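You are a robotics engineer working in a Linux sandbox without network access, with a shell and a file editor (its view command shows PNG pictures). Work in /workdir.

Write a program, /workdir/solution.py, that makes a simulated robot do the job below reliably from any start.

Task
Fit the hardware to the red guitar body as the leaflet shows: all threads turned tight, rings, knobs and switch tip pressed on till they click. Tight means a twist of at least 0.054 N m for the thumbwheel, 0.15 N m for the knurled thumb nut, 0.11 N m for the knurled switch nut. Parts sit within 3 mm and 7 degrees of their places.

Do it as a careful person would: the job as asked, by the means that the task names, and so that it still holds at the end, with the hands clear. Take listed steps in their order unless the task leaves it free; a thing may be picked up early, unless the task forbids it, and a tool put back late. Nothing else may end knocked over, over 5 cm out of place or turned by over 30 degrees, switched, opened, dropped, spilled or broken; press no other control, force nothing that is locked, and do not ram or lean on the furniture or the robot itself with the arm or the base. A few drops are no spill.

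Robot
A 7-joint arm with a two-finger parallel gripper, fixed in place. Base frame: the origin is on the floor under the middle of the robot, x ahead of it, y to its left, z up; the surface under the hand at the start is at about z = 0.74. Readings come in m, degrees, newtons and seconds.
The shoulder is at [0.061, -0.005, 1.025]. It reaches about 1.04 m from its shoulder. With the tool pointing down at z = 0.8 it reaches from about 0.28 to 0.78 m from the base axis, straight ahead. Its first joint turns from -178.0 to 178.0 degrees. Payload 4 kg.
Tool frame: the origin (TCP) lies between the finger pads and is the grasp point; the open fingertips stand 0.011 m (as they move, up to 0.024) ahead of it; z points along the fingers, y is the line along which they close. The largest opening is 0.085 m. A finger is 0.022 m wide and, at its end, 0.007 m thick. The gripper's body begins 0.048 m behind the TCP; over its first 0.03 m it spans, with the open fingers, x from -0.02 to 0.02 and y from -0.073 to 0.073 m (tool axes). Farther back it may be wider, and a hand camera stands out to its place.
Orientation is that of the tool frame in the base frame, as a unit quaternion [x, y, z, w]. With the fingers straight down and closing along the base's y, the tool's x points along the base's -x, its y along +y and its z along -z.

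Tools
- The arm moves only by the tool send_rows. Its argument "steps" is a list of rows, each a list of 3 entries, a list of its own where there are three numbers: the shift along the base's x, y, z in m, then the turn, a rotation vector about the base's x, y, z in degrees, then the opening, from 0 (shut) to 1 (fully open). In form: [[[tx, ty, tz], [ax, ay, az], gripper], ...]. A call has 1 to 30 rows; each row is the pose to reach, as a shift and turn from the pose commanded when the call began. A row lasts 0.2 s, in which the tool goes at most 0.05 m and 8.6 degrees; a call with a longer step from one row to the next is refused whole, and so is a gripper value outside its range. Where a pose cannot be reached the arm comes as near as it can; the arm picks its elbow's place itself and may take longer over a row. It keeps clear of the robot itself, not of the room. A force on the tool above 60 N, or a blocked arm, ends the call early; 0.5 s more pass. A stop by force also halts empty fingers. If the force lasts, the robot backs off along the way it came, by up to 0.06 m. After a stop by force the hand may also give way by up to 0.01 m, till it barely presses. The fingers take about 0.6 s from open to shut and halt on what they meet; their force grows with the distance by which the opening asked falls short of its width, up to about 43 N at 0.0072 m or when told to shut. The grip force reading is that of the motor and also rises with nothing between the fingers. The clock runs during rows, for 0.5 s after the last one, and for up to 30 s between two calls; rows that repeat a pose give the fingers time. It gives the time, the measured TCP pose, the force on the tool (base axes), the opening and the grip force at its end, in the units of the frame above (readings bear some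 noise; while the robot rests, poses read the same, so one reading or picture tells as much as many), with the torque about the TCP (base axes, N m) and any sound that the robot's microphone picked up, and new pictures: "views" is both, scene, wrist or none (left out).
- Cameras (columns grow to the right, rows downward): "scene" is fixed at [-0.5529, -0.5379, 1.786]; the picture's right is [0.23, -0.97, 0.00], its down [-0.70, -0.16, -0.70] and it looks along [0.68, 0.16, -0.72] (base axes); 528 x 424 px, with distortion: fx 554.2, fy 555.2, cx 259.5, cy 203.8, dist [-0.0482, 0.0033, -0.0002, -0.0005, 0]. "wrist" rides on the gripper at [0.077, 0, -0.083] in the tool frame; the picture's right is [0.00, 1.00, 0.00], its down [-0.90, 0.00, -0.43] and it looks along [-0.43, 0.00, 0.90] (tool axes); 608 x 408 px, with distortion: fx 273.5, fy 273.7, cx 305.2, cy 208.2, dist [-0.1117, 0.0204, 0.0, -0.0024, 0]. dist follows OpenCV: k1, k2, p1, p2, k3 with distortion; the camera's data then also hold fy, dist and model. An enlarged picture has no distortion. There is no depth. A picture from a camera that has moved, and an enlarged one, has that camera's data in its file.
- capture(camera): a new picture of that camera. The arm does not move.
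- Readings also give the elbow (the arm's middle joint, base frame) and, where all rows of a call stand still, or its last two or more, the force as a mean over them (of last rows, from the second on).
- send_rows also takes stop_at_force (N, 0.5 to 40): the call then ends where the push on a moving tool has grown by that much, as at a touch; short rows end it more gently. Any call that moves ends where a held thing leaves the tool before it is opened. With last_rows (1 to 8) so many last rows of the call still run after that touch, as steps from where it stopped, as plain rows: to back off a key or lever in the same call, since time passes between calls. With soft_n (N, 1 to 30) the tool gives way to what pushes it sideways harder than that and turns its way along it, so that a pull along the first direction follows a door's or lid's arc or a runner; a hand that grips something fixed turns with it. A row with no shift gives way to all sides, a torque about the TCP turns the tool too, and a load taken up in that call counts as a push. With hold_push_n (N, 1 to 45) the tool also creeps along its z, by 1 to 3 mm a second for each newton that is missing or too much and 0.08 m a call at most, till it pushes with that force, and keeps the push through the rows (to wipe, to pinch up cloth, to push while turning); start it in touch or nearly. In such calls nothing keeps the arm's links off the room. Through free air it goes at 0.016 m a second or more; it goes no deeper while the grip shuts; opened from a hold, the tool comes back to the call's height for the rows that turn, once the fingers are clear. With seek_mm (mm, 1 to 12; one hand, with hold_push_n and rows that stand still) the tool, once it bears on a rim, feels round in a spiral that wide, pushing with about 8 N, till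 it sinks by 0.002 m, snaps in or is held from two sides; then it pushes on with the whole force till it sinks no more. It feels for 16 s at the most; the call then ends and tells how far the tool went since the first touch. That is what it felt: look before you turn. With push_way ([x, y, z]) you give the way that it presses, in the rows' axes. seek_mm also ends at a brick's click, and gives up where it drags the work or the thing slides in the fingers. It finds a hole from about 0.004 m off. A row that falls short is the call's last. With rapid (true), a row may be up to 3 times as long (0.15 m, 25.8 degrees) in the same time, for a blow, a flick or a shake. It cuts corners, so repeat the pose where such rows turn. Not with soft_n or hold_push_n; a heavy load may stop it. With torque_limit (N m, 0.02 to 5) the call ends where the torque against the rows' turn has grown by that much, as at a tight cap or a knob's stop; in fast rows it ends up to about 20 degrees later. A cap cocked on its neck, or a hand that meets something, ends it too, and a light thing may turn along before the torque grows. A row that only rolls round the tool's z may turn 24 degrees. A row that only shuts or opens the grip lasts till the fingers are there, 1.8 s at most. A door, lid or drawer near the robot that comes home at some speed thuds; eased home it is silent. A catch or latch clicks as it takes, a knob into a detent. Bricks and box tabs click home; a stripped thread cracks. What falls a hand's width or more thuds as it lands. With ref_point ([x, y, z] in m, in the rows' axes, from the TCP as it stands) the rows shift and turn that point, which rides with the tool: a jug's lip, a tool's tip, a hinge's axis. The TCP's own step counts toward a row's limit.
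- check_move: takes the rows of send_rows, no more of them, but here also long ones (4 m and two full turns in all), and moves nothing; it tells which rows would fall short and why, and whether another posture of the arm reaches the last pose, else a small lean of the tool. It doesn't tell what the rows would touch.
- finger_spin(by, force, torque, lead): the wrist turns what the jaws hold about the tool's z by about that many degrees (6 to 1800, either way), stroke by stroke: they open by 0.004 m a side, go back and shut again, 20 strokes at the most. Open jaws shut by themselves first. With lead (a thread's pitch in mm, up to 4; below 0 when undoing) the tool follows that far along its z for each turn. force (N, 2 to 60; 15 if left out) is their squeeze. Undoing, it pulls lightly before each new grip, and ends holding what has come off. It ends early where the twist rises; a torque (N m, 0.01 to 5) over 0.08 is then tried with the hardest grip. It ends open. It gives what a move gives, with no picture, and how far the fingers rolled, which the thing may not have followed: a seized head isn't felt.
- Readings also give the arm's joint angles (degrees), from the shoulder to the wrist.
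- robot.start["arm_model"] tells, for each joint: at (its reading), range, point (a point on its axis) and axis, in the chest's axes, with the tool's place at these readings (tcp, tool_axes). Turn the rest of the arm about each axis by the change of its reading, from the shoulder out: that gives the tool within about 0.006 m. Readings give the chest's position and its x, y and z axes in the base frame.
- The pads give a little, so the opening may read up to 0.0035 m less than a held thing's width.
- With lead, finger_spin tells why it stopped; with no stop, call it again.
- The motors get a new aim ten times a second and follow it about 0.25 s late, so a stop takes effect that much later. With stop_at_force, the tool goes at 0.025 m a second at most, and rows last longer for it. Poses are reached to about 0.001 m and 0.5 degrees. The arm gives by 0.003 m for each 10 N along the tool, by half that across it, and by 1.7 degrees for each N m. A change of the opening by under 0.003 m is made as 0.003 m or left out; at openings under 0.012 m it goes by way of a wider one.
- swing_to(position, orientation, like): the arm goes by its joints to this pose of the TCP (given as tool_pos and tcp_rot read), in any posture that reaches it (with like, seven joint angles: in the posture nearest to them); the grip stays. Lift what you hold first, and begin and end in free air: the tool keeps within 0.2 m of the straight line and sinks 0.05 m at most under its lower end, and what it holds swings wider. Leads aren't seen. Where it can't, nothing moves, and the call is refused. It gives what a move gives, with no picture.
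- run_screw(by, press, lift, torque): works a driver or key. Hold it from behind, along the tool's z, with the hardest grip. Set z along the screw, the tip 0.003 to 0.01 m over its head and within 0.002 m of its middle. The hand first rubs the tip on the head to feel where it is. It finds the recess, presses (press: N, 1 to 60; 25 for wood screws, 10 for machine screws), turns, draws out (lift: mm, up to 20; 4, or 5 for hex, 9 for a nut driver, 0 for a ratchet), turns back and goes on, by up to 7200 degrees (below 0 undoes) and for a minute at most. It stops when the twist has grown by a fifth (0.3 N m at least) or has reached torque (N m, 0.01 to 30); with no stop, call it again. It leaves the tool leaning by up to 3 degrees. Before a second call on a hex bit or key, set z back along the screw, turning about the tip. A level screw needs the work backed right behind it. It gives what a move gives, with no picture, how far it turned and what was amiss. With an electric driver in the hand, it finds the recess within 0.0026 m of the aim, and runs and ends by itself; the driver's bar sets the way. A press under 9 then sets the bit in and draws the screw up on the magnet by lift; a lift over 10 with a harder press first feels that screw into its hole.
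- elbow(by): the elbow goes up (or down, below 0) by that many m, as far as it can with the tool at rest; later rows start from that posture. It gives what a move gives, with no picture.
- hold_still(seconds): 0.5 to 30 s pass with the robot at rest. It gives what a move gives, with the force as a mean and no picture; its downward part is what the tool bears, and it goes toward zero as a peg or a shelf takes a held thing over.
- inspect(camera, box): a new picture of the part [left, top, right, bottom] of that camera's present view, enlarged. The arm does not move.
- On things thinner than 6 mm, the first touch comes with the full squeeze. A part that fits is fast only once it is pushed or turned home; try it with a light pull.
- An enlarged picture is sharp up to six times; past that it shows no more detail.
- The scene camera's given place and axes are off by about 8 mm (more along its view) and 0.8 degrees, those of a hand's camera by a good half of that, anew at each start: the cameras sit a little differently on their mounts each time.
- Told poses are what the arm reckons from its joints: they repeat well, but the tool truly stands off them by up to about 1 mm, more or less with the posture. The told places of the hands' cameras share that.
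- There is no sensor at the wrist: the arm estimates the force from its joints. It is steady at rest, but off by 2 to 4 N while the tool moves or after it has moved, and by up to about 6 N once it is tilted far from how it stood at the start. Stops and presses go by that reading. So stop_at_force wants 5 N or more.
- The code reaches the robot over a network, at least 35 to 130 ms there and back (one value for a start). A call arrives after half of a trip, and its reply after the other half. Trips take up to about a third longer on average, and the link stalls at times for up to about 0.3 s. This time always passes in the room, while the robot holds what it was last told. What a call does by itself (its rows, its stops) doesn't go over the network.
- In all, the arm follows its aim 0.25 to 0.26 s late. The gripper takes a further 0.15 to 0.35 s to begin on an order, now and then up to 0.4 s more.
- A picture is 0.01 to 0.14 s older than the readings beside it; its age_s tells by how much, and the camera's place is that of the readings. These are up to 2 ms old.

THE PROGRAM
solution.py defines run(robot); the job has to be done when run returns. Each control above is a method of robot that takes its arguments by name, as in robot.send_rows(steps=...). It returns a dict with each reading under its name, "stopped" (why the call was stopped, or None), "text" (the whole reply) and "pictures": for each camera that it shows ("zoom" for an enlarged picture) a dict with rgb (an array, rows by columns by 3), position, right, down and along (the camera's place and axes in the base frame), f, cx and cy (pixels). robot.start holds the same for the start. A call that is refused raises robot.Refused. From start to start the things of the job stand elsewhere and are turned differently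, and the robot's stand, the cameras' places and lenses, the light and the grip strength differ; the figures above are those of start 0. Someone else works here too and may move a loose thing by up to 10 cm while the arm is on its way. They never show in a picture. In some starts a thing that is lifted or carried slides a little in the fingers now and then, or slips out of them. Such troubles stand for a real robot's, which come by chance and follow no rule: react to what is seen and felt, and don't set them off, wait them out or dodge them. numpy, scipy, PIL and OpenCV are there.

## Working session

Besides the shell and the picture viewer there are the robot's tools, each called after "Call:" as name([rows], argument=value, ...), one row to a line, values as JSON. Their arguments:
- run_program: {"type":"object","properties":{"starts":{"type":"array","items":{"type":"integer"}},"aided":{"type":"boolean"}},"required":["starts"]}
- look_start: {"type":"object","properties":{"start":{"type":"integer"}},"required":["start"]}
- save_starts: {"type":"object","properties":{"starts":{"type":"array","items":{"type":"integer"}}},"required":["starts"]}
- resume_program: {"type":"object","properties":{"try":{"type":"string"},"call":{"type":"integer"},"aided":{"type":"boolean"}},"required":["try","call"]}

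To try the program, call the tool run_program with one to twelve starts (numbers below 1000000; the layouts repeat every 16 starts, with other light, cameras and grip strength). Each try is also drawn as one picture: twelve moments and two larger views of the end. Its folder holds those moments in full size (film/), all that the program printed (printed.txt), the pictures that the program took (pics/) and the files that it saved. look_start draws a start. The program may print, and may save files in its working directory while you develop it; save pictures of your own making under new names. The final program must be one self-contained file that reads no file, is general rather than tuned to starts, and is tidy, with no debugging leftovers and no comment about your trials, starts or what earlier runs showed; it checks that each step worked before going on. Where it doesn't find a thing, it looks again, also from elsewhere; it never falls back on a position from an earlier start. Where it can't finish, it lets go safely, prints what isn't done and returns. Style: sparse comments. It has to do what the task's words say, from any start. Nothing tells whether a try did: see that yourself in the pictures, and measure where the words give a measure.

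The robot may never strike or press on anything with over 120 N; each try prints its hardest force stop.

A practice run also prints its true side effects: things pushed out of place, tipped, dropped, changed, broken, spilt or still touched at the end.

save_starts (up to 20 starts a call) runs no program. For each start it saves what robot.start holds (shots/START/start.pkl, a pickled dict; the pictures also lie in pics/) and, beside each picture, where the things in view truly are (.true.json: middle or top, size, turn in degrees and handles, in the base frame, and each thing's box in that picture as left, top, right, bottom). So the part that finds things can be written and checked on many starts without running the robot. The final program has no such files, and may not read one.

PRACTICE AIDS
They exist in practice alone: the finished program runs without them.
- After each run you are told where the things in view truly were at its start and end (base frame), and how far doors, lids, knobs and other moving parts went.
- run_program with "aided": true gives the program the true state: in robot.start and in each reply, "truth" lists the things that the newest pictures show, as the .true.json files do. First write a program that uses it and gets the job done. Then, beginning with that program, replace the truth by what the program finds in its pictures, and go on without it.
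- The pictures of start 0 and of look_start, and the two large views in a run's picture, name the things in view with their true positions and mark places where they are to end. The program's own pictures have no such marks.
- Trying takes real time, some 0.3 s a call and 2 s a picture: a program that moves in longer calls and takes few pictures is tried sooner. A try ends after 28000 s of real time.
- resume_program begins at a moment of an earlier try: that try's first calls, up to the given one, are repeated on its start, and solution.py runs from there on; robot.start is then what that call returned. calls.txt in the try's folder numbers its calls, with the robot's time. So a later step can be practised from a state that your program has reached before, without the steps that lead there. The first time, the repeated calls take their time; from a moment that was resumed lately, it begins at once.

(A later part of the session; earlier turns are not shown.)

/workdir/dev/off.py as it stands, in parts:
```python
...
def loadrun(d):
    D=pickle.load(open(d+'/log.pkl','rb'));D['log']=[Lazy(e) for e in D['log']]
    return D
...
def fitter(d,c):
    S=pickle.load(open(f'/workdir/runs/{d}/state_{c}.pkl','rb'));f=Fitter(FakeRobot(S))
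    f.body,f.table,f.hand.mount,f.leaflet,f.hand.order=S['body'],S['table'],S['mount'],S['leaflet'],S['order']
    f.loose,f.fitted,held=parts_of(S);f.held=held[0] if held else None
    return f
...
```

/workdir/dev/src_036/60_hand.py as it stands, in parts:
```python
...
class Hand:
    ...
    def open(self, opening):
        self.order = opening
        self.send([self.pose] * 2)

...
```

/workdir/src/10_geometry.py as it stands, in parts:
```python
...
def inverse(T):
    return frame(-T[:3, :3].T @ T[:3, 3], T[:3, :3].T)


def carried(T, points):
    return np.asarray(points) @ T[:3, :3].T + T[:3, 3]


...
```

```bash
cd /workdir; for s in 0 3 8; do echo "--- $s"; grep -E "=====|DECLARED|CHOSEN|Setback|insert foot|FOUND|set_aside|tighten|truth" runs/037_start$s/printed.txt | awk '/truth/{t=$0;next} /CHOSEN/{c=$0; printf "%s ", c; next} {if(t)print t; t=""; print}' | cut -c1-130 | sed 's/rot\[.*//' | head -75; done
```

```text
--- 0
===== thumbwheel (-89, 37)
  CHOSEN 0 False    truth 0 true [-404.8  -31.9    4. ] tilt 0 off 1
DECLARED
 [43] set_aside FAILED sup [0.79, 0.85]
Setback: the arm was held up on its way (stopped in row 7: the held thing left the tool; the commanded pose is now the measured on
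  FOUND score 1.00 tilt 0 true [-316.4  -17.     2. ] tilt 0 off 1
  CHOSEN 0 False    truth 0 true [-316.4  -17.     2. ] tilt 0 off 1
 [76] insert foot [-0.2  0.1  2.7] 
 [112] tighten True calls 34
===== thumbwheel (-89, -37)
  CHOSEN 0 False    truth 0 true [-348.2  -33.3    7. ] tilt 25 off 1
DECLARED
 [134] set_aside [15. 76.  5.] 
  CHOSEN 2 True    truth 2 true [15.2 77.2 49. ] tilt 0 off 1
 [154] set_aside [12.8 77.3  8.9] 
  CHOSEN 1 True    truth 1 true [15.2 77.2 54. ] tilt 90 off 1
 [174] set_aside [12.8 77.3  8.9] 
  CHOSEN 1 True    truth 1 true [14.5 76.5 54. ] tilt 90 off 1
 [192] set_aside [12.8 77.3  8.9] 
  CHOSEN 1 True    truth 1 true [15.2 75.7 54. ] tilt 90 off 1
 [210] set_aside [15. 76.  0.] 
  CHOSEN 0 True    truth 0 true [13.8 75.7 49. ] tilt 180 off 0
Setback: the thumbwheel does not catch its thread, so it is upside down.
 [238] set_aside [-105.  103.    5.] 
  CHOSEN 2 True    truth 2 true [-105.  104.   49.] tilt 180 off 1
 [263] set_aside [12.8 77.3  8.9] 
  CHOSEN 1 True    truth 1 true [14.5 77.9 54. ] tilt 90 off 1
 [286] set_aside [-180.5    5.     8.9] 
  CHOSEN 1 True    truth 1 true [-183.5    4.2   54. ] tilt 90 off 1
 [307] set_aside [15. 76.  0.] 
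  CHOSEN 0 True    truth 0 true [14.5 77.9 49. ] tilt 0 off 1
 [328] insert foot [-0.1 -0.1  2.3] 
 [364] tighten True calls 34
--- 3
===== thumbwheel (-89, 37)
  CHOSEN 0 False    truth 0 true [-351.7  -44.9   11. ] tilt 0 off 1
DECLARED
 [45] set_aside [-183.    5.    5.] 
  CHOSEN 2 True    truth 2 true [-185.     4.9   49. ] tilt 0 off 2
 [66] set_aside [13.2 77.8  8.9] 
  CHOSEN 1 True    truth 1 true [ 7.2 87.2 49. ] tilt 180 off 15
Setback: the thumbwheel is not where it was.
  FOUND score 0.92 tilt 1 true [ 7.2 87.2 49. ] tilt 180 off 1
  CHOSEN 0 False    truth 0 true [ 7.2 87.2 49. ] tilt 180 off 1
Setback: the thumbwheel does not catch its thread, so it is upside down.
 [109] set_aside [15. 76.  5.] 
  CHOSEN 2 True    truth 2 true [15.  76.6 49. ] tilt 180 off 1
 [128] set_aside [13.2 77.8  8.9] 
  CHOSEN 1 True    truth 1 true [19.3 82.3 54. ] tilt 90 off 8
Setback: the thumbwheel is not where it was.
  FOUND score 0.94 tilt 90 true [19.3 82.3 54. ] tilt 90 off 1
  CHOSEN 1 False    truth 1 true [19.3 82.3 54. ] tilt 90 off 1
 [172] set_aside [13.2 77.8  8.9] 
  CHOSEN 1 False    truth 1 true [13.6 76.6 54. ] tilt 90 off 1
 [190] set_aside [13.2 77.8  8.9] 
  CHOSEN 1 False    truth 1 true [14.3 75.9 54. ] tilt 90 off 1
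 [210] set_aside [16.8 74.2  8.9] 
  CHOSEN 1 False    truth 1 true [13.6 76.6 54. ] tilt 90 off 1
 [230] set_aside [13.2 77.8  8.9] 
  CHOSEN 1 False    truth 1 true [13.6 76.6 54. ] tilt 90 off 1
 [248] set_aside [16.8 74.2  8.9] 
  CHOSEN 1 False    truth 1 true [13.6 76.6 54. ] tilt 90 off 1
 [266] set_aside [13.2 77.8  8.9] 
  CHOSEN 1 False    truth 1 true [13.6 76.6 54. ] tilt 90 off 2
 [284] set_aside [13.2 77.8  8.9] 
  CHOSEN 1 False    truth 1 true [14.3 77.3 54. ] tilt 90 off 1
 [304] set_aside [16.8 74.2  8.9] 
  CHOSEN 1 False    truth 1 true [14.3 77.3 54. ] tilt 90 off 2
 [323] set_aside [16.8 74.2  8.9] 
  CHOSEN 1 False    truth 1 true [13.6 76.6 54. ] tilt 90 off 1
 [347] set_aside [16.8 74.2  8.9] 
Setback: the thumbwheel cannot be taken upright.
  CHOSEN 1 False    truth 1 true [13.6 76.6 54. ] tilt 90 off 2
 [385] set_aside [13.2 77.8  8.9] 
  CHOSEN 0 False    truth 0 true [-402.   -45.7   11. ] tilt 0 off 2
 [409] insert foot [ 0.5 -0.1  1.5] 
 [438] tighten True calls 27
===== thumbwheel (-89, -37)
  CHOSEN 1 False    truth 1 true [14.3 75.9 54. ] tilt 90 off 1
DECLARED
 [459] set_aside [-183.    5.    5.] 
  CHOSEN 2 True    truth 2 true [-185.     6.3   49. ] tilt 0 off 1
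 [482] set_aside [13.2 77.8  8.9] 
  CHOSEN 1 True    truth 1 true [13.6 78.  54. ] tilt 90 off 1
 [501] set_aside [13.2 77.8  8.9] 
  CHOSEN 1 True    truth 1 true [12.9 77.3 54. ] tilt 90 off 1
 [519] set_aside [13.2 77.8  8.9] 
  CHOSEN 1 True    truth 1 true [13.6 76.6 54. ] tilt 90 off 1
 [539] set_aside [-183.    5.    0.] 
  CHOSEN 0 True    truth 0 true [-184.2    7.    49. ] tilt 180 off 2
Setback: the thumbwheel does not catch its thread, so it is upside down.
 [567] set_aside [-183.    5.    5.] 
  CHOSEN 2 True    truth 2 true [-184.2    4.2   49. ] tilt 180 off 1
 [587] set_aside [13.2 77.8  8.9] 
  CHOSEN 1 True    truth 1 true [12.2 75.2 54. ] tilt 90 off 1
 [608] set_aside [-180.6    4.4    8.9] 
  CHOSEN 1 True    truth 1 true [-184.2    4.2   54. ] tilt 90 off 1
 [629] set_aside [-183.    5.    0.] 
  CHOSEN 0 True    truth 0 true [-185.7    4.2   49. ] tilt 0 off 2
 [650] insert foot [ 0.2 -0.1  2. ] 
 [686] tighten True calls 34
--- 8
===== thumbwheel (-89, 37)
  CHOSEN 0 False    truth 0 true [-397.5   -9.1    5. ] tilt 9 off 1
DECLARED
 [47] set_aside [15. 76.  5.] 
  CHOSEN 2 True    truth 2 true [14.8 76.3 49. ] tilt 0 off 1
 [69] set_aside [13.2 77.8  8.9] 
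  CHOSEN 1 True    truth 1 true [14.8 76.3 54. ] tilt 90 off 1
 [90] set_aside [13.2 77.8  8.9] 
  CHOSEN 1 True    truth 1 true [15.5 75.6 54. ] tilt 90 off 1
 [110] set_aside [13.2 77.8  8.9] 
  CHOSEN 1 True    truth 1 true [15.5 75.6 54. ] tilt 90 off 1
 [130] set_aside [-183.    5.   -0.] 
  CHOSEN 0 True    truth 0 true [-182.6    4.9   49. ] tilt 180 off 1
Setback: the thumbwheel does not catch its thread, so it is upside down.
 [160] set_aside [-105.  103.    5.] 
  CHOSEN 2 True    truth 2 true [-104.   103.2   49. ] tilt 180 off 1
 [195] set_aside [13.2 77.8  8.9] 
  CHOSEN 1 True    truth 1 true [14.8 76.3 54. ] tilt 90 off 1
 [216] set_aside [-180.6    4.4    8.9] 
  CHOSEN 1 True    truth 1 true [-183.3    5.6   54. ] tilt 90 off 1
 [239] set_aside [-183.    5.   -0.] 
  CHOSEN 0 True    truth 0 true [-182.6    4.9   49. ] tilt 0 off 1
 [260] insert foot [0.2 0.2 2. ] 
 [289] tighten True calls 27
===== thumbwheel (-89, -37)
  CHOSEN 0 False    truth 0 true [-350.2  -45.2   11. ] tilt 0 off 1
DECLARED
 [309] set_aside [-183.    5.    5.] 
  CHOSEN 2 True    truth 2 true [-183.3    5.6   49. ] tilt 0 off 1
 [330] set_aside [13.2 77.8  8.9] 
  CHOSEN 1 True    truth 1 true [14.8 76.3 54. ] tilt 90 off 1
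 [350] set_aside [-183.    5.   -0.] 
  CHOSEN 0 True    truth 0 true [-183.3    5.6   49. ] tilt 180 off 1
Setback: the thumbwheel does not catch its thread, so it is upside down.
 [379] set_aside [-105.  103.    5.] 
  CHOSEN 2 True    truth 2 true [-104.   103.2   49. ] tilt 180 off 1
 [403] set_aside [13.2 77.8  8.9] 
  CHOSEN 1 True    truth 1 true [14.1 77.  54. ] tilt 90 off 1
 [423] set_aside [13.2 77.8  8.9] 
  CHOSEN 1 True    truth 1 true [14.8 76.3 54. ] tilt 90 off 1
 [442] set_aside [13.2 77.8  8.9] 
  CHOSEN 1 True    truth 1 true [16.2 76.3 54. ] tilt 90 off 1
 [461] set_aside [-183.    5.   -0.] 
  CHOSEN 0 True    truth 0 true [-182.6    6.4   49. ] tilt 0 off 1
 [483] insert foot [-0.   0.1  2.2] 
 [512] tighten True calls 27
```

```bash
cd /workdir && grep -n -E "approach|set_aside|grasp" runs/037_start3/printed.txt | sed -n 10,45p | cut -c1-150; for s in 1 4; do echo "--- $s"; grep -E "=====|DECLARED|CHOSEN|Setback|insert foot|FOUND|set_aside|tighten|truth|approach" runs/037_start$s/printed.txt | awk '/truth/{t=$0;next} /CHOSEN/{next} {if(t)print t; t=""; print}' | cut -c1-110 | sed 's/rot\[.*//;s/held=.*//' | head -90; done
```

```text
66: [119] approach thumbwheel final=False risk=0.0 cost=17.5 tilt=60 width=18 open=29 held=[-8.8 -0.  20.5]
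68: [123] grasp w=17.7 g=33
70: [128] set_aside [13.2 77.8  8.9] rot[ 35.2  84.9 -35.2]
87: [164] approach thumbwheel final=False risk=0.0 cost=14.7 tilt=0 width=18 open=29 held=[ 8.   0.  16.4]
89: [168] grasp w=16.3 g=29
91: [172] set_aside [13.2 77.8  8.9] rot[ 35.2  84.9 -35.2]
100: [182] approach thumbwheel final=False risk=0.0 cost=14.7 tilt=0 width=18 open=29 held=[-3.   0.  16.4]
102: [186] grasp w=16.3 g=31
104: [190] set_aside [13.2 77.8  8.9] rot[ 35.2  84.9 -35.2]
114: [201] approach thumbwheel final=False risk=0.0 cost=15.2 tilt=0 width=18 open=29 held=[-8.  -0.  16.4]
116: [205] grasp w=16.3 g=31
118: [210] set_aside [16.8 74.2  8.9] rot[-100.8   41.8  100.8]
128: [221] approach thumbwheel final=False risk=0.0 cost=15.2 tilt=0 width=18 open=29 held=[ 8.   0.  16.4]
130: [225] grasp w=16.3 g=32
132: [230] set_aside [13.2 77.8  8.9] rot[ 35.2  84.9 -35.2]
141: [240] approach thumbwheel final=False risk=0.0 cost=15.5 tilt=15 width=18 open=29 held=[ 7.   0.  17.3]
143: [244] grasp w=16.3 g=31
145: [248] set_aside [16.8 74.2  8.9] rot[-100.8   41.8  100.8]
154: [258] approach thumbwheel final=False risk=0.0 cost=15.7 tilt=20 width=18 open=29 held=[-7.9  0.  17.1]
156: [262] grasp w=16.3 g=31
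158: [266] set_aside [13.2 77.8  8.9] rot[ 35.2  84.9 -35.2]
167: [276] approach thumbwheel final=False risk=0.0 cost=15.7 tilt=20 width=18 open=29 held=[ 2.4  0.  20.8]
169: [280] grasp w=16.3 g=31
171: [284] set_aside [13.2 77.8  8.9] rot[ 35.2  84.9 -35.2]
181: [295] approach thumbwheel final=False risk=0.0 cost=16.0 tilt=15 width=18 open=29 held=[ 7.  -0.  17.3]
183: [299] grasp w=16.3 g=29
185: [304] set_aside [16.8 74.2  8.9] rot[-100.8   41.8  100.8]
194: [314] approach thumbwheel final=False risk=0.0 cost=16.2 tilt=30 width=18 open=29 held=[-1.1  0.  22.3]
197: [319] grasp w=16.3 g=31
199: [323] set_aside [16.8 74.2  8.9] rot[-100.8   41.8  100.8]
211: [339] approach thumbwheel final=False risk=0.0 cost=16.2 tilt=30 width=18 open=29 held=[ 8.4 -0.  16.8]
213: [343] grasp w=16.3 g=49
215: [347] set_aside [16.8 74.2  8.9] rot[-100.8   41.8  100.8]
228: [374] approach thumbwheel final=False risk=0.0 cost=16.2 tilt=20 width=18 open=29 held=[ 2.4 -0.  20.8]
231: [379] grasp w=16.3 g=30
233: [385] set_aside [13.2 77.8  8.9] rot[ 35.2  84.9 -35.2]
--- 1
===== switch washer (129, 92)
   truth 0 true [320.9  15.2   9. ] tilt 0 off 1
 [37] approach switch washer final=True risk=0.0 cost=0.0 tilt=0 width=36 open=47 
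 [48] insert foot [0.1 0.1 4.6] 
===== tailpiece (-133, 0)
   truth 0 true [-342.2  127.6    7. ] tilt 0 off 1
 [56] approach tailpiece final=True risk=0.0 cost=0.5 tilt=0 width=18 open=29 
 [68] insert foot [ 0.2 -0.2  0.4] 
===== switch nut (129, 92)
   truth 0 no truth
 [82] approach switch nut final=True risk=0.0 cost=0.2 tilt=0 width=19 open=30 
DECLARED
 [91] set_aside [15.  76.   6.5] 
   truth 2 no truth
 [95] approach switch nut final=False risk=0.0 cost=17.4 tilt=60 width=19 open=30 
 [106] set_aside [12.7 78.3  9.4] 
   truth 1 no truth
 [110] approach switch nut final=False risk=0.0 cost=10.4 tilt=54 width=19 open=30 
 [118] set_aside [-183.    5.    0.] 
   truth 0 no truth
 [122] approach switch nut final=True risk=0.0 cost=0.0 tilt=0 width=19 open=30 
Setback: the switch nut does not catch its thread, so it is upside down.
 [141] set_aside [15.  76.   6.5] 
   truth 2 no truth
 [145] approach switch nut final=False risk=0.0 cost=17.4 tilt=60 width=19 open=30 
 [155] set_aside [12.7 78.3  9.4] 
   truth 1 no truth
 [159] approach switch nut final=False risk=0.0 cost=14.7 tilt=0 width=19 open=30 
 [168] set_aside [-107.3  105.3    9.4] 
   truth 1 no truth
 [176] approach switch nut final=False risk=0.0 cost=10.3 tilt=54 width=19 open=30 
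 [185] set_aside [-183.    5.    0.] 
   truth 0 no truth
 [189] approach switch nut final=True risk=0.0 cost=0.2 tilt=0 width=19 open=30 
 [200] insert foot [-0.2 -0.6  6. ] 
 [240] tighten True calls 38
===== thumb nut (-133, 41)
   truth 0 true [-376.1   60.6    5. ] tilt 0 off 1
 [246] approach thumb nut final=True risk=0.0 cost=0.0 tilt=0 width=21 open=32 
DECLARED
 [255] set_aside [-183.    5.   10.] 
   truth 2 true [-183.1    5.7   51. ] tilt 0 off 1
 [259] approach thumb nut final=False risk=0.0 cost=17.2 tilt=54 width=21 open=32 
 [269] set_aside [-187.3    7.5   10.4] 
   truth 1 true [-183.1    4.7   56. ] tilt 90 off 1
 [273] approach thumb nut final=False risk=0.0 cost=9.9 tilt=46 width=21 open=32 
 [283] set_aside [-183.    5.    0.] 
   truth 0 true [-183.1    4.7   51. ] tilt 180 off 1
 [287] approach thumb nut final=True risk=0.0 cost=0.0 tilt=0 width=21 open=32 
Setback: the thumb nut does not catch its thread, so it is upside down.
 [305] set_aside [-183.    5.   10.] 
   truth 2 true [-182.1    4.7   51. ] tilt 180 off 1
 [309] approach thumb nut final=False risk=0.0 cost=17.4 tilt=54 width=21 open=32 
 [321] set_aside [-187.3    7.5   10.4] 
   truth 1 true [-184.1    4.7   56. ] tilt 90 off 1
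 [325] approach thumb nut final=False risk=0.0 cost=9.9 tilt=46 width=21 open=32 
 [335] set_aside [-183.    5.    0.] 
   truth 0 true [-182.1    5.7   51. ] tilt 0 off 1
 [346] approach thumb nut final=True risk=0.0 cost=0.2 tilt=0 width=21 open=32 
 [357] insert foot [-0.2 -0.1  8.1] 
 [442] tighten True calls 83
--- 4
===== switch washer (129, 92)
   truth 0 true [363.5 -16.1   5. ] tilt 1 off 1
 [40] approach ring final=True risk=1.5 cost=1.8 tilt=0 width=48 open=56 
 [49] set_aside [240. -17. -46.] 
   truth 0 true [339.5  32.9   6. ] tilt 11 off 1
 [59] approach switch washer final=True risk=0.2 cost=0.4 tilt=1 width=36 open=47 
 [71] insert foot [ 0.7 -0.3  3.7] 
===== tailpiece (-133, 0)
   truth 0 true [-374.6  112.     7. ] tilt 0 off 1
 [79] approach tailpiece final=True risk=0.0 cost=0.4 tilt=0 width=18 open=29 
 [91] insert foot [ 0.1 -0.1  0.1] 
===== switch nut (129, 92)
   truth 0 no truth
 [99] approach switch nut final=True risk=0.0 cost=0.0 tilt=0 width=19 open=30 
DECLARED
 [109] set_aside [-183.     5.     6.5] 
   truth 2 no truth
 [113] approach switch nut final=False risk=0.0 cost=17.7 tilt=60 width=19 open=30 
 [124] set_aside [13.4 78.8  9.4] 
   truth 1 no truth
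 [128] approach switch nut final=False risk=0.0 cost=10.4 tilt=54 width=19 open=30 
 [138] set_aside [-183.    5.    0.] 
   truth 0 no truth
 [142] approach switch nut final=True risk=0.0 cost=0.0 tilt=0 width=19 open=30 
 [153] insert foot [-0.1 -0.2  6.2] 
 [347] tighten False calls 192
Setback: the switch nut is not fast.
  FOUND score 0.95 tilt 0 no truth
 [515] tighten False calls 141
Setback: the switch nut is not fast.
  FOUND score 0.97 tilt 1 no truth
 [672] tighten False calls 130
Setback: the switch nut is not fast.
   truth 2 no truth
 [707] approach switch nut final=False risk=1.0 cost=18.4 tilt=60 width=19 open=27 
 [715] set_aside [13.4 78.8  9.4] 
   truth 1 no truth
 [718] approach FAILED sup [0.16, 0.17]
Setback: the switch nut is not where it was.
   truth 0 no truth
 [752] approach switch nut final=True risk=0.0 cost=0.0 tilt=0 width=19 open=30 
Setback: the switch nut has something in the fingers' way.
   truth 0 no truth
 [783] approach switch nut final=True risk=0.0 cost=0.2 tilt=0 width=19 open=30 
Setback: the switch nut has something in the fingers' way.
```

```bash
cd /workdir && grep -n "\[142\] approach" runs/037_start4/printed.txt; awk '/\[142\] approach/{p=1} p{print; n++} n>22{exit}' runs/037_start4/printed.txt | cut -c1-190; echo ...;  awk '/\[707\] approach/{p=1} p{print; n++} n>50{exit}' runs/037_start4/printed.txt | cut -c1-190
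```

```text
87: [142] approach switch nut final=True risk=0.0 cost=0.0 tilt=0 width=19 open=30 held=[-0.   0.  24.8]
 [142] approach switch nut final=True risk=0.0 cost=0.0 tilt=0 width=19 open=30 held=[-0.   0.  24.8]
   #144 send stop_a=8 p[-183.1    2.8   25.2] F[0.6 0.8 1.7] w31.1 j=45,22  
 [146] grasp w=18.5 g=47
 [148] check_hold shift [ 0.1  0.4 -0. ] rot [ 0.  -0.   0.1] sup [0.94, 0.94, 0.95] w=18.5
 [149] sight_body [-0.4  0.6] sup 0.72 0.70
   #153 send stop_a=7 p[128.3  92.7  33.3] F[-0.9  1.4  1.4] w18.5 j=70,18 row 21: touch 
 [153] insert foot [-0.1 -0.2  6.2] rot[ 0.1 -0.   0. ]
   #159 send stop_a=7 p[128.6  92.9  27.5] F[0.2 0.8 1.9] w25.2 j=67,43  
   #179 send torque=0.33 p[128.6  91.1  28.4] F[-0.2  0.3  1.9] w18.8 j=65,46 row 8: the torque grew by the amount asked 
   #183 fing by=14 torque=0.2 lead=0.05 p[128.8  93.   27.4] F[0.2 0.1 1. ] w28.3 j=65,28  {'fingers rolled': 14.0, 'strokes': 1}
   #186 send torque=0.33 p[128.7  92.3  28.3] F[1.2 1.4 1.6] w18.8 j=65,23 row 9: the torque grew by the amount asked 
   #190 fing by=14 torque=0.2 lead=0.05 p[128.1  92.5  27.3] F[0.1 1.9 1.1] w28.3 j=65,16  {'fingers rolled': 14.0, 'strokes': 1}
   #197 fing by=14 torque=0.2 lead=0.05 p[128.8  92.8  27.2] F[0.3 1.9 2. ] w28.3 j=67,20  {'fingers rolled': 14.0, 'strokes': 1}
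   #204 fing by=14 torque=0.2 lead=0.05 p[128.7  91.4  28.1] F[0.7 0.7 2. ] w28.3 j=66,9  {'fingers rolled': 14.0, 'strokes': 1}
   #211 fing by=14 torque=0.2 lead=0.05 p[129.2  92.9  27.3] F[-1.   2.3  1.6] w28.3 j=64,3  {'fingers rolled': 14.0, 'strokes': 1}
   #218 fing by=14 torque=0.2 lead=0.05 p[128.3  92.4  27.7] F[0.4 1.3 2. ] w28.3 j=70,16  {'fingers rolled': 14.0, 'strokes': 1}
   #225 fing by=14 torque=0.2 lead=0.05 p[129.1  91.9  27.6] F[0.8 2.8 0.6] w28.3 j=65,11  {'fingers rolled': 14.0, 'strokes': 1}
   #232 fing by=14 torque=0.2 lead=0.05 p[128.8  92.2  27.1] F[0.6 1.8 1.6] w28.3 j=64,3  {'fingers rolled': 14.0, 'strokes': 1}
   #239 fing by=14 torque=0.2 lead=0.05 p[128.3  92.8  27.4] F[0.  1.  1.1] w28.3 j=70,16  {'fingers rolled': 14.0, 'strokes': 1}
   #246 fing by=14 torque=0.2 lead=0.05 p[128.2  92.5  27.4] F[0.3 0.9 0.2] w28.3 j=66,11  {'fingers rolled': 14.0, 'strokes': 1}
   #253 fing by=14 torque=0.2 lead=0.05 p[128.3  92.4  27.5] F[-0.7 -0.5  0.9] w28.3 j=66,-3  {'fingers rolled': 14.0, 'strokes': 1}
   #256 send torque=0.33 p[128.4  92.8  27.4] F[-1.8  1.   1.6] w18.8 j=64,50 row 7: the torque grew by the amount asked 
   #260 fing by=14 torque=0.2 lead=0.05 p[128.4  92.3  27.8] F[-0.1  2.1  0.3] w28.3 j=64,34  {'fingers rolled': 14.0, 'strokes': 1}
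...
 [707] approach switch nut final=False risk=1.0 cost=18.4 tilt=60 width=19 open=27 held=[-7.5  0.  19.8]
   #709 send stop_a=8 p[133.8  78.5  24.7] F[ 1.9 -0.7  0.9] w27.2 j=47,147  
 [711] grasp w=18.5 g=47
   #713 send stop_a=7 p[ 4.7 93.5 32.1] F[-1.9  1.5  2.8] w18.5 j=98,50 row 13: touch 
 [715] set_aside [13.4 78.8  9.4] rot[ 46.7  80.9 -46.7]
  CHOSEN 1 True
 [715] hindrance None
 [718] watch FAILED sup [0.16, 0.17]
   truth 1 no truth
 [718] approach FAILED sup [0.16, 0.17]
Setback: the switch nut is not where it was.
loc 0.88  [723] check_body [0. 0. 0.] rot[0. 0. 0.] seen [(0.87, '[-0.4  0.4 -0.3] rot[-0.  -0.3 -0. ]')]
 [734] take_stock ['switch nut']
   suspect n=20 top=0.86 score=0.76 at [ 5.6 87.7 49.3] z.up=1.00
 [748] hunt [ 5.1 87.8  0. ] found [('switch nut', '[ 5.6 87.6 46.1] rot[ -0.8   0.4 122.6]', 0.76)]
  FOUND score 0.76 tilt 1 no truth
 [748] scan [15. 76.  0.] found [('switch nut', '[ 5.6 87.6 46.1] rot[ -0.8   0.4 122.6]', 0.76)]
  CHOSEN 0 False
 [748] hindrance None
 [751] watch [ 5.9 87.5 46.2] rot[-0.   0.  54.1] sup 0.74
   truth 0 no truth
 [752] approach switch nut final=True risk=0.0 cost=0.0 tilt=0 width=19 open=30 held=[ 0.   0.  24.8]
   #754 send stop_a=8 p[ 5.6 87.8 29.2] F[-0.9  1.8  2.5] w29.7 j=60,19 row 11: touch 
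 [755] grasp FAILED sup [0.66, 0.74]
Setback: the switch nut has something in the fingers' way.
loc 0.88  [760] check_body [0. 0. 0.] rot[0. 0. 0.] seen [(0.88, '[-0.4  0.2 -0.6] rot[-0.  -0.4  0. ]')]
   suspect n=20 top=0.80 score=0.76 at [ 5.3 87.7 49.4] z.up=1.00
 [773] hunt [ 5.  87.7  0. ] found [('switch nut', '[ 5.4 87.7 46.2] rot[ -1.3   0.1 174.1]', 0.76)]
  FOUND score 0.76 tilt 1 no truth
 [773] scan [ 5.9 87.5  0. ] found [('switch nut', '[ 5.4 87.7 46.2] rot[ -1.3   0.1 174.1]', 0.76)]
  CHOSEN 0 False
 [773] hindrance None
 [776] watch [ 5.4 87.9 46.4] rot[ -0.1   0.  119.1] sup 0.74
   truth 0 no truth
 [779] watch [ 5.4 87.9 46.5] rot[-0.   0.  56.6] sup 0.76
   truth 0 no truth
 [782] watch [ 5.3 87.7 46.6] rot[  0.    0.  -13.5] sup 0.74
   truth 0 no truth
 [783] approach switch nut final=True risk=0.0 cost=0.2 tilt=0 width=19 open=30 held=[ 0.   0.  24.8]
   #785 send stop_a=8 p[ 5.  88.2 29.8] F[-0.6  2.3  3. ] w30.5 j=62,2 row 11: touch 
 [786] grasp FAILED sup [0.73, 0.74]
Setback: the switch nut has something in the fingers' way.
Traceback (most recent call last):
  File "solution.py", line 2360, in run
    f.persist(f.fit,job);mark(f,'done')
    ~~~~~~~~~^^^^^^^^^^^
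  File "solution.py", line 2171, in persist
    self.mind_time()
    ~~~~~~~~~~~~~~^^
  File "solution.py", line 1457, in mind_time
    raise Defeat("it takes too long")
```

```bash
cd /workdir && for s in 2 5; do echo "--- $s"; awk '/===== ring/{p=1} p' runs/037_start$s/printed.txt | grep -E "=====|DECLARED|CHOSEN|Setback|insert foot|FOUND|set_aside|sits|truth|approach|snap|pop|force" | awk '/truth/{t=$0;next} /CHOSEN/{next} {if(t)print t; t=""; print}' | cut -c1-150 | sed 's/rot\[.*//;s/held=.*//' | head -90; done
```

```text
--- 2
===== ring (-45, 0)
   truth 0 true [258.1  34.    3. ] tilt 0 off 1
 [71] approach ring final=True risk=0.0 cost=0.6 tilt=0 width=48 open=59 
DECLARED
 [81] set_aside [-105.  103.    7.] 
   truth 2 true [-104.6  102.8   50. ] tilt 0 off 1
 [85] approach ring final=False risk=0.0 cost=17.6 tilt=46 width=48 open=59 
 [95] set_aside [-180.1    6.6   41.2] 
 [95] approach FAILED sup [0.94, 0.94]
Setback: the ring cannot be gripped where it seems to lie.
  FOUND score 0.94 tilt 1 true [-152.    22.9   49. ] tilt 180 off 1
   truth 0 true [-152.    22.9   49. ] tilt 180 off 1
 [117] approach ring final=True risk=0.0 cost=0.6 tilt=0 width=48 open=59 
 [129] insert foot [ 0.3 -0.3 -0.3] 
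 [145] sits True [ 0.4 -0.2  0.5] 
   #158 send  p[-42.9   1.1  32.7] F[0.9 0.8 5.5] w29.7 j=44,4 row 2: the force on the tool passed its limit at 60 N (the readings ar 
 [168] sits True [-0.6 -0.   0.2] 
Setback: the ring is not fast.
  FOUND score 0.95 tilt 0 true [-44.6  -1.2  50. ] tilt 180 off 1
   #244 send  p[-44.1   0.   29. ] F[ 2.  -0.2 -1.2] w42.9 j=44,5 row 2: the force on the tool passed its limit at 60 N (the readings ar 
Setback: the ring is not fast.
  FOUND score 0.95 tilt 0 true [-43.8  -0.5  50. ] tilt 180 off 1
   #312 send  p[-46.    1.3  30.6] F[-0.7 -1.  -2.5] w43.2 j=45,6 row 2: the force on the tool passed its limit at 60 N (the readings ar 
Setback: the ring is not fast.
  FOUND score 0.96 tilt 0 true [-44.6   0.2  50. ] tilt 180 off 1
   truth 2 true [-44.6   0.2  50. ] tilt 180 off 2
 [365] approach ring final=False risk=0.0 cost=28.1 tilt=0 width=48 open=59 
 [373] set_aside [-105.  103.    7.] 
   truth 2 true [-105.3  103.5   50. ] tilt 180 off 1
 [377] approach ring final=False risk=0.0 cost=17.6 tilt=46 width=48 open=59 
 [387] set_aside [-180.1    6.6   41.2] 
 [387] approach FAILED sup [0.97, 0.97]
Setback: the ring cannot be gripped where it seems to lie.
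  FOUND score 0.94 tilt 1 true [-152.7   22.2   50. ] tilt 0 off 1
   truth 0 true [-152.7   22.2   50. ] tilt 0 off 1
 [409] approach ring final=True risk=0.0 cost=0.9 tilt=0 width=48 open=59 
 [420] insert foot [-0.4 -0.2  0.8] 
   #424 send  p[-46.   -0.2  22.5] F[-4.8  3.  24.6] w47.9 j=43,6  {'heard': 'snap'}
 [429] sits True [-0.  -0.1  0. ] 
--- 5
===== ring (-45, 0)
   truth 0 true [255.5  10.4   3. ] tilt 0 off 0
 [74] approach ring final=True risk=0.0 cost=0.3 tilt=0 width=48 open=59 
DECLARED
 [83] set_aside [-105.  103.    7.] 
   truth 2 true [-106.   102.5   50. ] tilt 0 off 1
 [91] approach ring final=False risk=0.0 cost=24.5 tilt=46 width=48 open=59 
 [100] set_aside [-180.1    6.6   41.2] 
 [100] approach FAILED sup [0.95, 0.94]
Setback: the ring cannot be gripped where it seems to lie.
  FOUND score 1.01 tilt 1 true [-152.6   23.2   50. ] tilt 180 off 1
   truth 0 true [-152.6   23.2   50. ] tilt 180 off 1
 [122] approach ring final=True risk=0.0 cost=0.6 tilt=0 width=48 open=59 
 [134] insert foot [ 0.2  0.3 -0.2] 
 [149] sits True [ 0.2  0.6 -0.1] 
 [169] sits True [ 0.3  0.6 -0. ] 
Setback: the ring is not fast.
  FOUND score 0.99 tilt 0 true [-44.3   0.   50. ] tilt 180 off 1
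   #232 send  p[-43.6   1.1  31. ] F[-1.7  2.2  4.2] w36.5 j=44,10 row 2: the force on the tool passed its limit at 60 N (the readings ar 
Setback: the ring is not fast.
  FOUND score 1.01 tilt 7 true [-45.   -7.8  55. ] tilt 173 off 0
   truth 0 true [-45.   -7.8  55. ] tilt 173 off 1
 [288] approach ring final=True risk=0.0 cost=0.4 tilt=7 width=48 open=59 
 [299] insert foot [-0.1 -0.4 -0.3] 
 [314] sits True [-0.1 -0.2 -0.1] 
   #325 send  p[-44.8   1.   30.2] F[-1.5  1.6  5.3] w37.2 j=45,11 row 2: the force on the tool passed its limit at 60 N (the readings ar 
 [337] sits True [ 1.1 -0.5 -0. ] 
Setback: the ring is not fast.
  FOUND score 0.98 tilt 0 true [-45.7   0.   50. ] tilt 180 off 0
Setback: the ring is not fast.
  FOUND score 0.98 tilt 0 true [-45.   -0.7  50. ] tilt 180 off 1
   truth 2 true [-45.   -0.7  50. ] tilt 180 off 1
 [465] approach ring final=False risk=0.0 cost=28.0 tilt=0 width=48 open=59 
 [473] set_aside [-105.  103.    7.] 
   truth 2 true [-105.3  103.2   50. ] tilt 180 off 1
 [477] approach ring final=False risk=0.0 cost=28.3 tilt=0 width=48 open=59 
 [485] set_aside [-105.  103.    7.] 
   truth 2 true [-106.   103.9   50. ] tilt 180 off 1
 [493] approach ring final=False risk=0.0 cost=17.5 tilt=46 width=48 open=59 
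 [503] set_aside [-180.1    6.6   41.2] 
 [503] approach FAILED sup [0.98, 0.98]
Setback: the ring cannot be gripped where it seems to lie.
  FOUND score 0.88 tilt 0 true [-151.8   22.5   50. ] tilt 0 off 1
   truth 0 true [-151.8   22.5   50. ] tilt 0 off 1
 [525] approach ring final=True risk=0.0 cost=0.9 tilt=0 width=48 open=59 
Setback: the arm was held up on its way (stopped in row 16: the held thing left the tool; the commanded pose is now the measured one).
  FOUND score 1.01 tilt 6 true [-109.4  -11.4   55. ] tilt 6 off 1
   truth 0 true [-109.4  -11.4   55. ] tilt 6 off 1
 [552] approach ring final=False risk=0.0 cost=9.2 tilt=7 width=48 open=59 
 [560] set_aside [-183.    5.    0.] 
   truth 0 true [-182.9    5.5   49. ] tilt 0 off 1
 [564] approach ring final=True risk=0.0 cost=0.0 tilt=0 width=48 open=59 
 [576] insert foot [-0.1  0.7  1.3] 
   #580 send  p[-44.6   0.2  22.7] F[-3.8  4.1 23.2] w48.0 j=42,7  {'heard': 'snap'}
 [585] sits True [0.2 0.  0. ] 
```

```bash
cd /workdir && cat dev/show.py | head -20; python3 dev/show.py 3 0.8 037_start4:718,751,776 ; grep -c "tighten True" runs/03[456]_*/printed.txt | awk -F: '{s+=$2} END{print "true",s}'; grep "tighten False" runs/03[456]_*/printed.txt | cut -c1-80 | awk -F: '{print $1}' | sort | uniq -c
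```

```text
# usage: show.py cols scale run:call ...   -> v/a.png
exec(open('/workdir/dev/off.py').read())
cols,sc=int(sys.argv[1]),float(sys.argv[2]);ims=[];C={}
for a in sys.argv[3:]:
    r,cs=a.split(':');d=glob.glob(f'/workdir/runs/{r}')[0]
    if d not in C: C[d]={e['call']:e for e in loadrun(d)['log'] if 'pic' in e}
    for c in cs.split(','):
        c=int(c) if c!='last' else max(C[d]);k=min(C[d],key=lambda x:abs(x-c));im=np.ascontiguousarray(C[d][k]['view'].rgb).copy()
        cv2.putText(im,f'{r} {k}',(4,16),0,.55,(0,255,0),2);ims.append(im)
sheet(ims,cols,'/workdir/v/a.png',sc)
true 112
     12 runs/036_start52/printed.txt
     12 runs/036_start53/printed.txt
```

View /workdir/v/a.png

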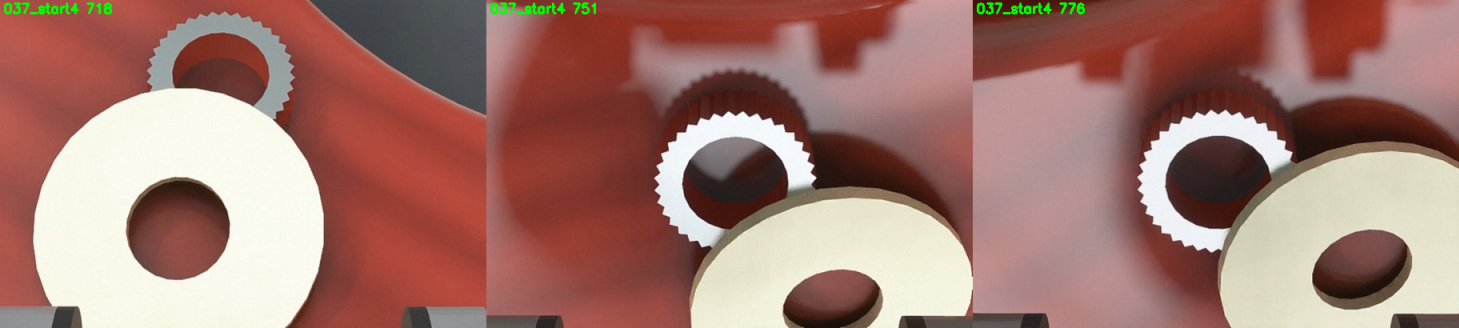

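```bash
cd /workdir && awk '/\[672\] tighten/{p=1} p{print; n++} n>16{exit}' runs/037_start4/printed.txt | cut -c1-170; python3 dev/show.py 4 0.6 037_start4:74,149,365,368,696,700,703,706; ls runs/037_start4/film | head -20
```

```text
 [672] tighten False calls 130
Setback: the switch nut is not fast.
loc 0.88  [677] check_body [0. 0. 0.] rot[0. 0. 0.] seen [(0.88, '[-0.5  0.3 -0.4] rot[ 0.  -0.3 -0. ]')]
 [681] scan [129.  92.   0.] found []
 [685] scan [129.  92.  70.] found []
 [690] scan [129.  92. -70.] found []
   suspect n=14 top=1.18 score=0.96 at [129.4  91.6  51.2] z.up=1.00
 [699] hunt [129.  92.   0.] found [('switch nut', '[129.4  91.6  48. ] rot[ -0.5   0.1 150.9]', 0.96)]
  FOUND score 0.96 tilt 0 no truth
  CHOSEN 0 False
 [699] hindrance None
 [702] watch [129.   91.   54.4] rot[138.9 114.4  -0. ] sup 0.86
   truth 2 no truth
 [706] watch [128.8  91.3  54.2] rot[ 56.1 170.9  -0. ] sup 0.91
   truth 2 no truth
 [707] approach switch nut final=False risk=1.0 cost=18.4 tilt=60 width=19 open=27 held=[-7.5  0.  19.8]
   #709 send stop_a=8 p[133.8  78.5  24.7] F[ 1.9 -0.7  0.9] w27.2 j=47,147  
00_0s.png
01_58s.png
02_104s.png
03_165s.png
04_262s.png
05_415s.png
06_682s.png
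07_846s.png
08_1047s.png
09_1294s.png
10_1596s.png
11_1935s.png
```

View /workdir/v/a.png

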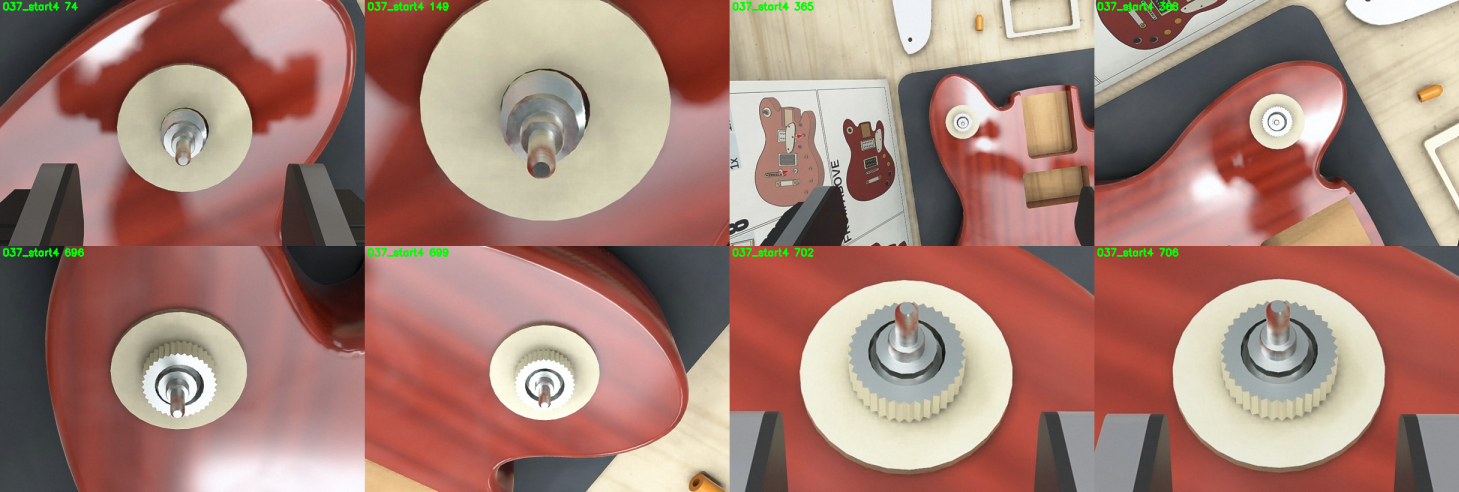

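```bash
cd /workdir && cat > /tmp/t.py <<'E'
exec(open('/workdir/dev/off.py').read())
D=loadrun('runs/037_start4');f=fitter('037_start4',sorted(int(p.split('_')[-1][:-4]) for p in glob.glob('runs/037_start4/state_*'))[0])
last=None
for e in D['log']:
    for t in e.get('truth',[]):
        if 'switch' in t[0]:
            s=(t[0],tuple((carried(inverse(f.body),np.array(t[1]))*1e3).round(0)),t[2],t[3])
            if s!=last: print(e['call'],s[0],np.array(s[1]),s[2:])
            last=s
E
timeout 200 python3 /tmp/t.py | head -40; sed -n '/^709/,+8p' runs/037_start4/calls.txt | cut -c1-200; grep -n "70[7-9]\|71[0-5]" runs/037_start4/calls.txt | head -12 | cut -c1-150
```

```text
4 switch washer [339.  33. -40.] (-94.0, 11)
66 switch washer [82. 84. 36.] (-78.0, 2)
74 switch washer [128.  93.   1.] (-78.0, 0)
352 switch washer [129.  94.   1.] (74.0, 0)
520 switch washer [128.  93.   1.] (-148.0, 0)
677 switch washer [129.  93.   1.] (179.0, 0)
718 switch washer [11. 67.  5.] (80.0, 167)
709 1804.5 s send_rows
710 1805.9 s send_rows
711 1807.7 s send_rows
712 1812.9 s send_rows
713 1816.0 s send_rows
714 1817.4 s send_rows
715 1819.0 s send_rows
716 1819.2 s check_move
717 1823.0 s send_rows
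298:298 711.2 s send_rows
299:299 714.3 s send_rows
300:300 715.7 s send_rows
656:656 1707.8 s send_rows
657:657 1710.8 s send_rows
707:707 1800.6 s check_move
708:708 1801.8 s send_rows
709:709 1804.5 s send_rows
710:710 1805.9 s send_rows
711:711 1807.7 s send_rows
712:712 1812.9 s send_rows
713:713 1816.0 s send_rows
```

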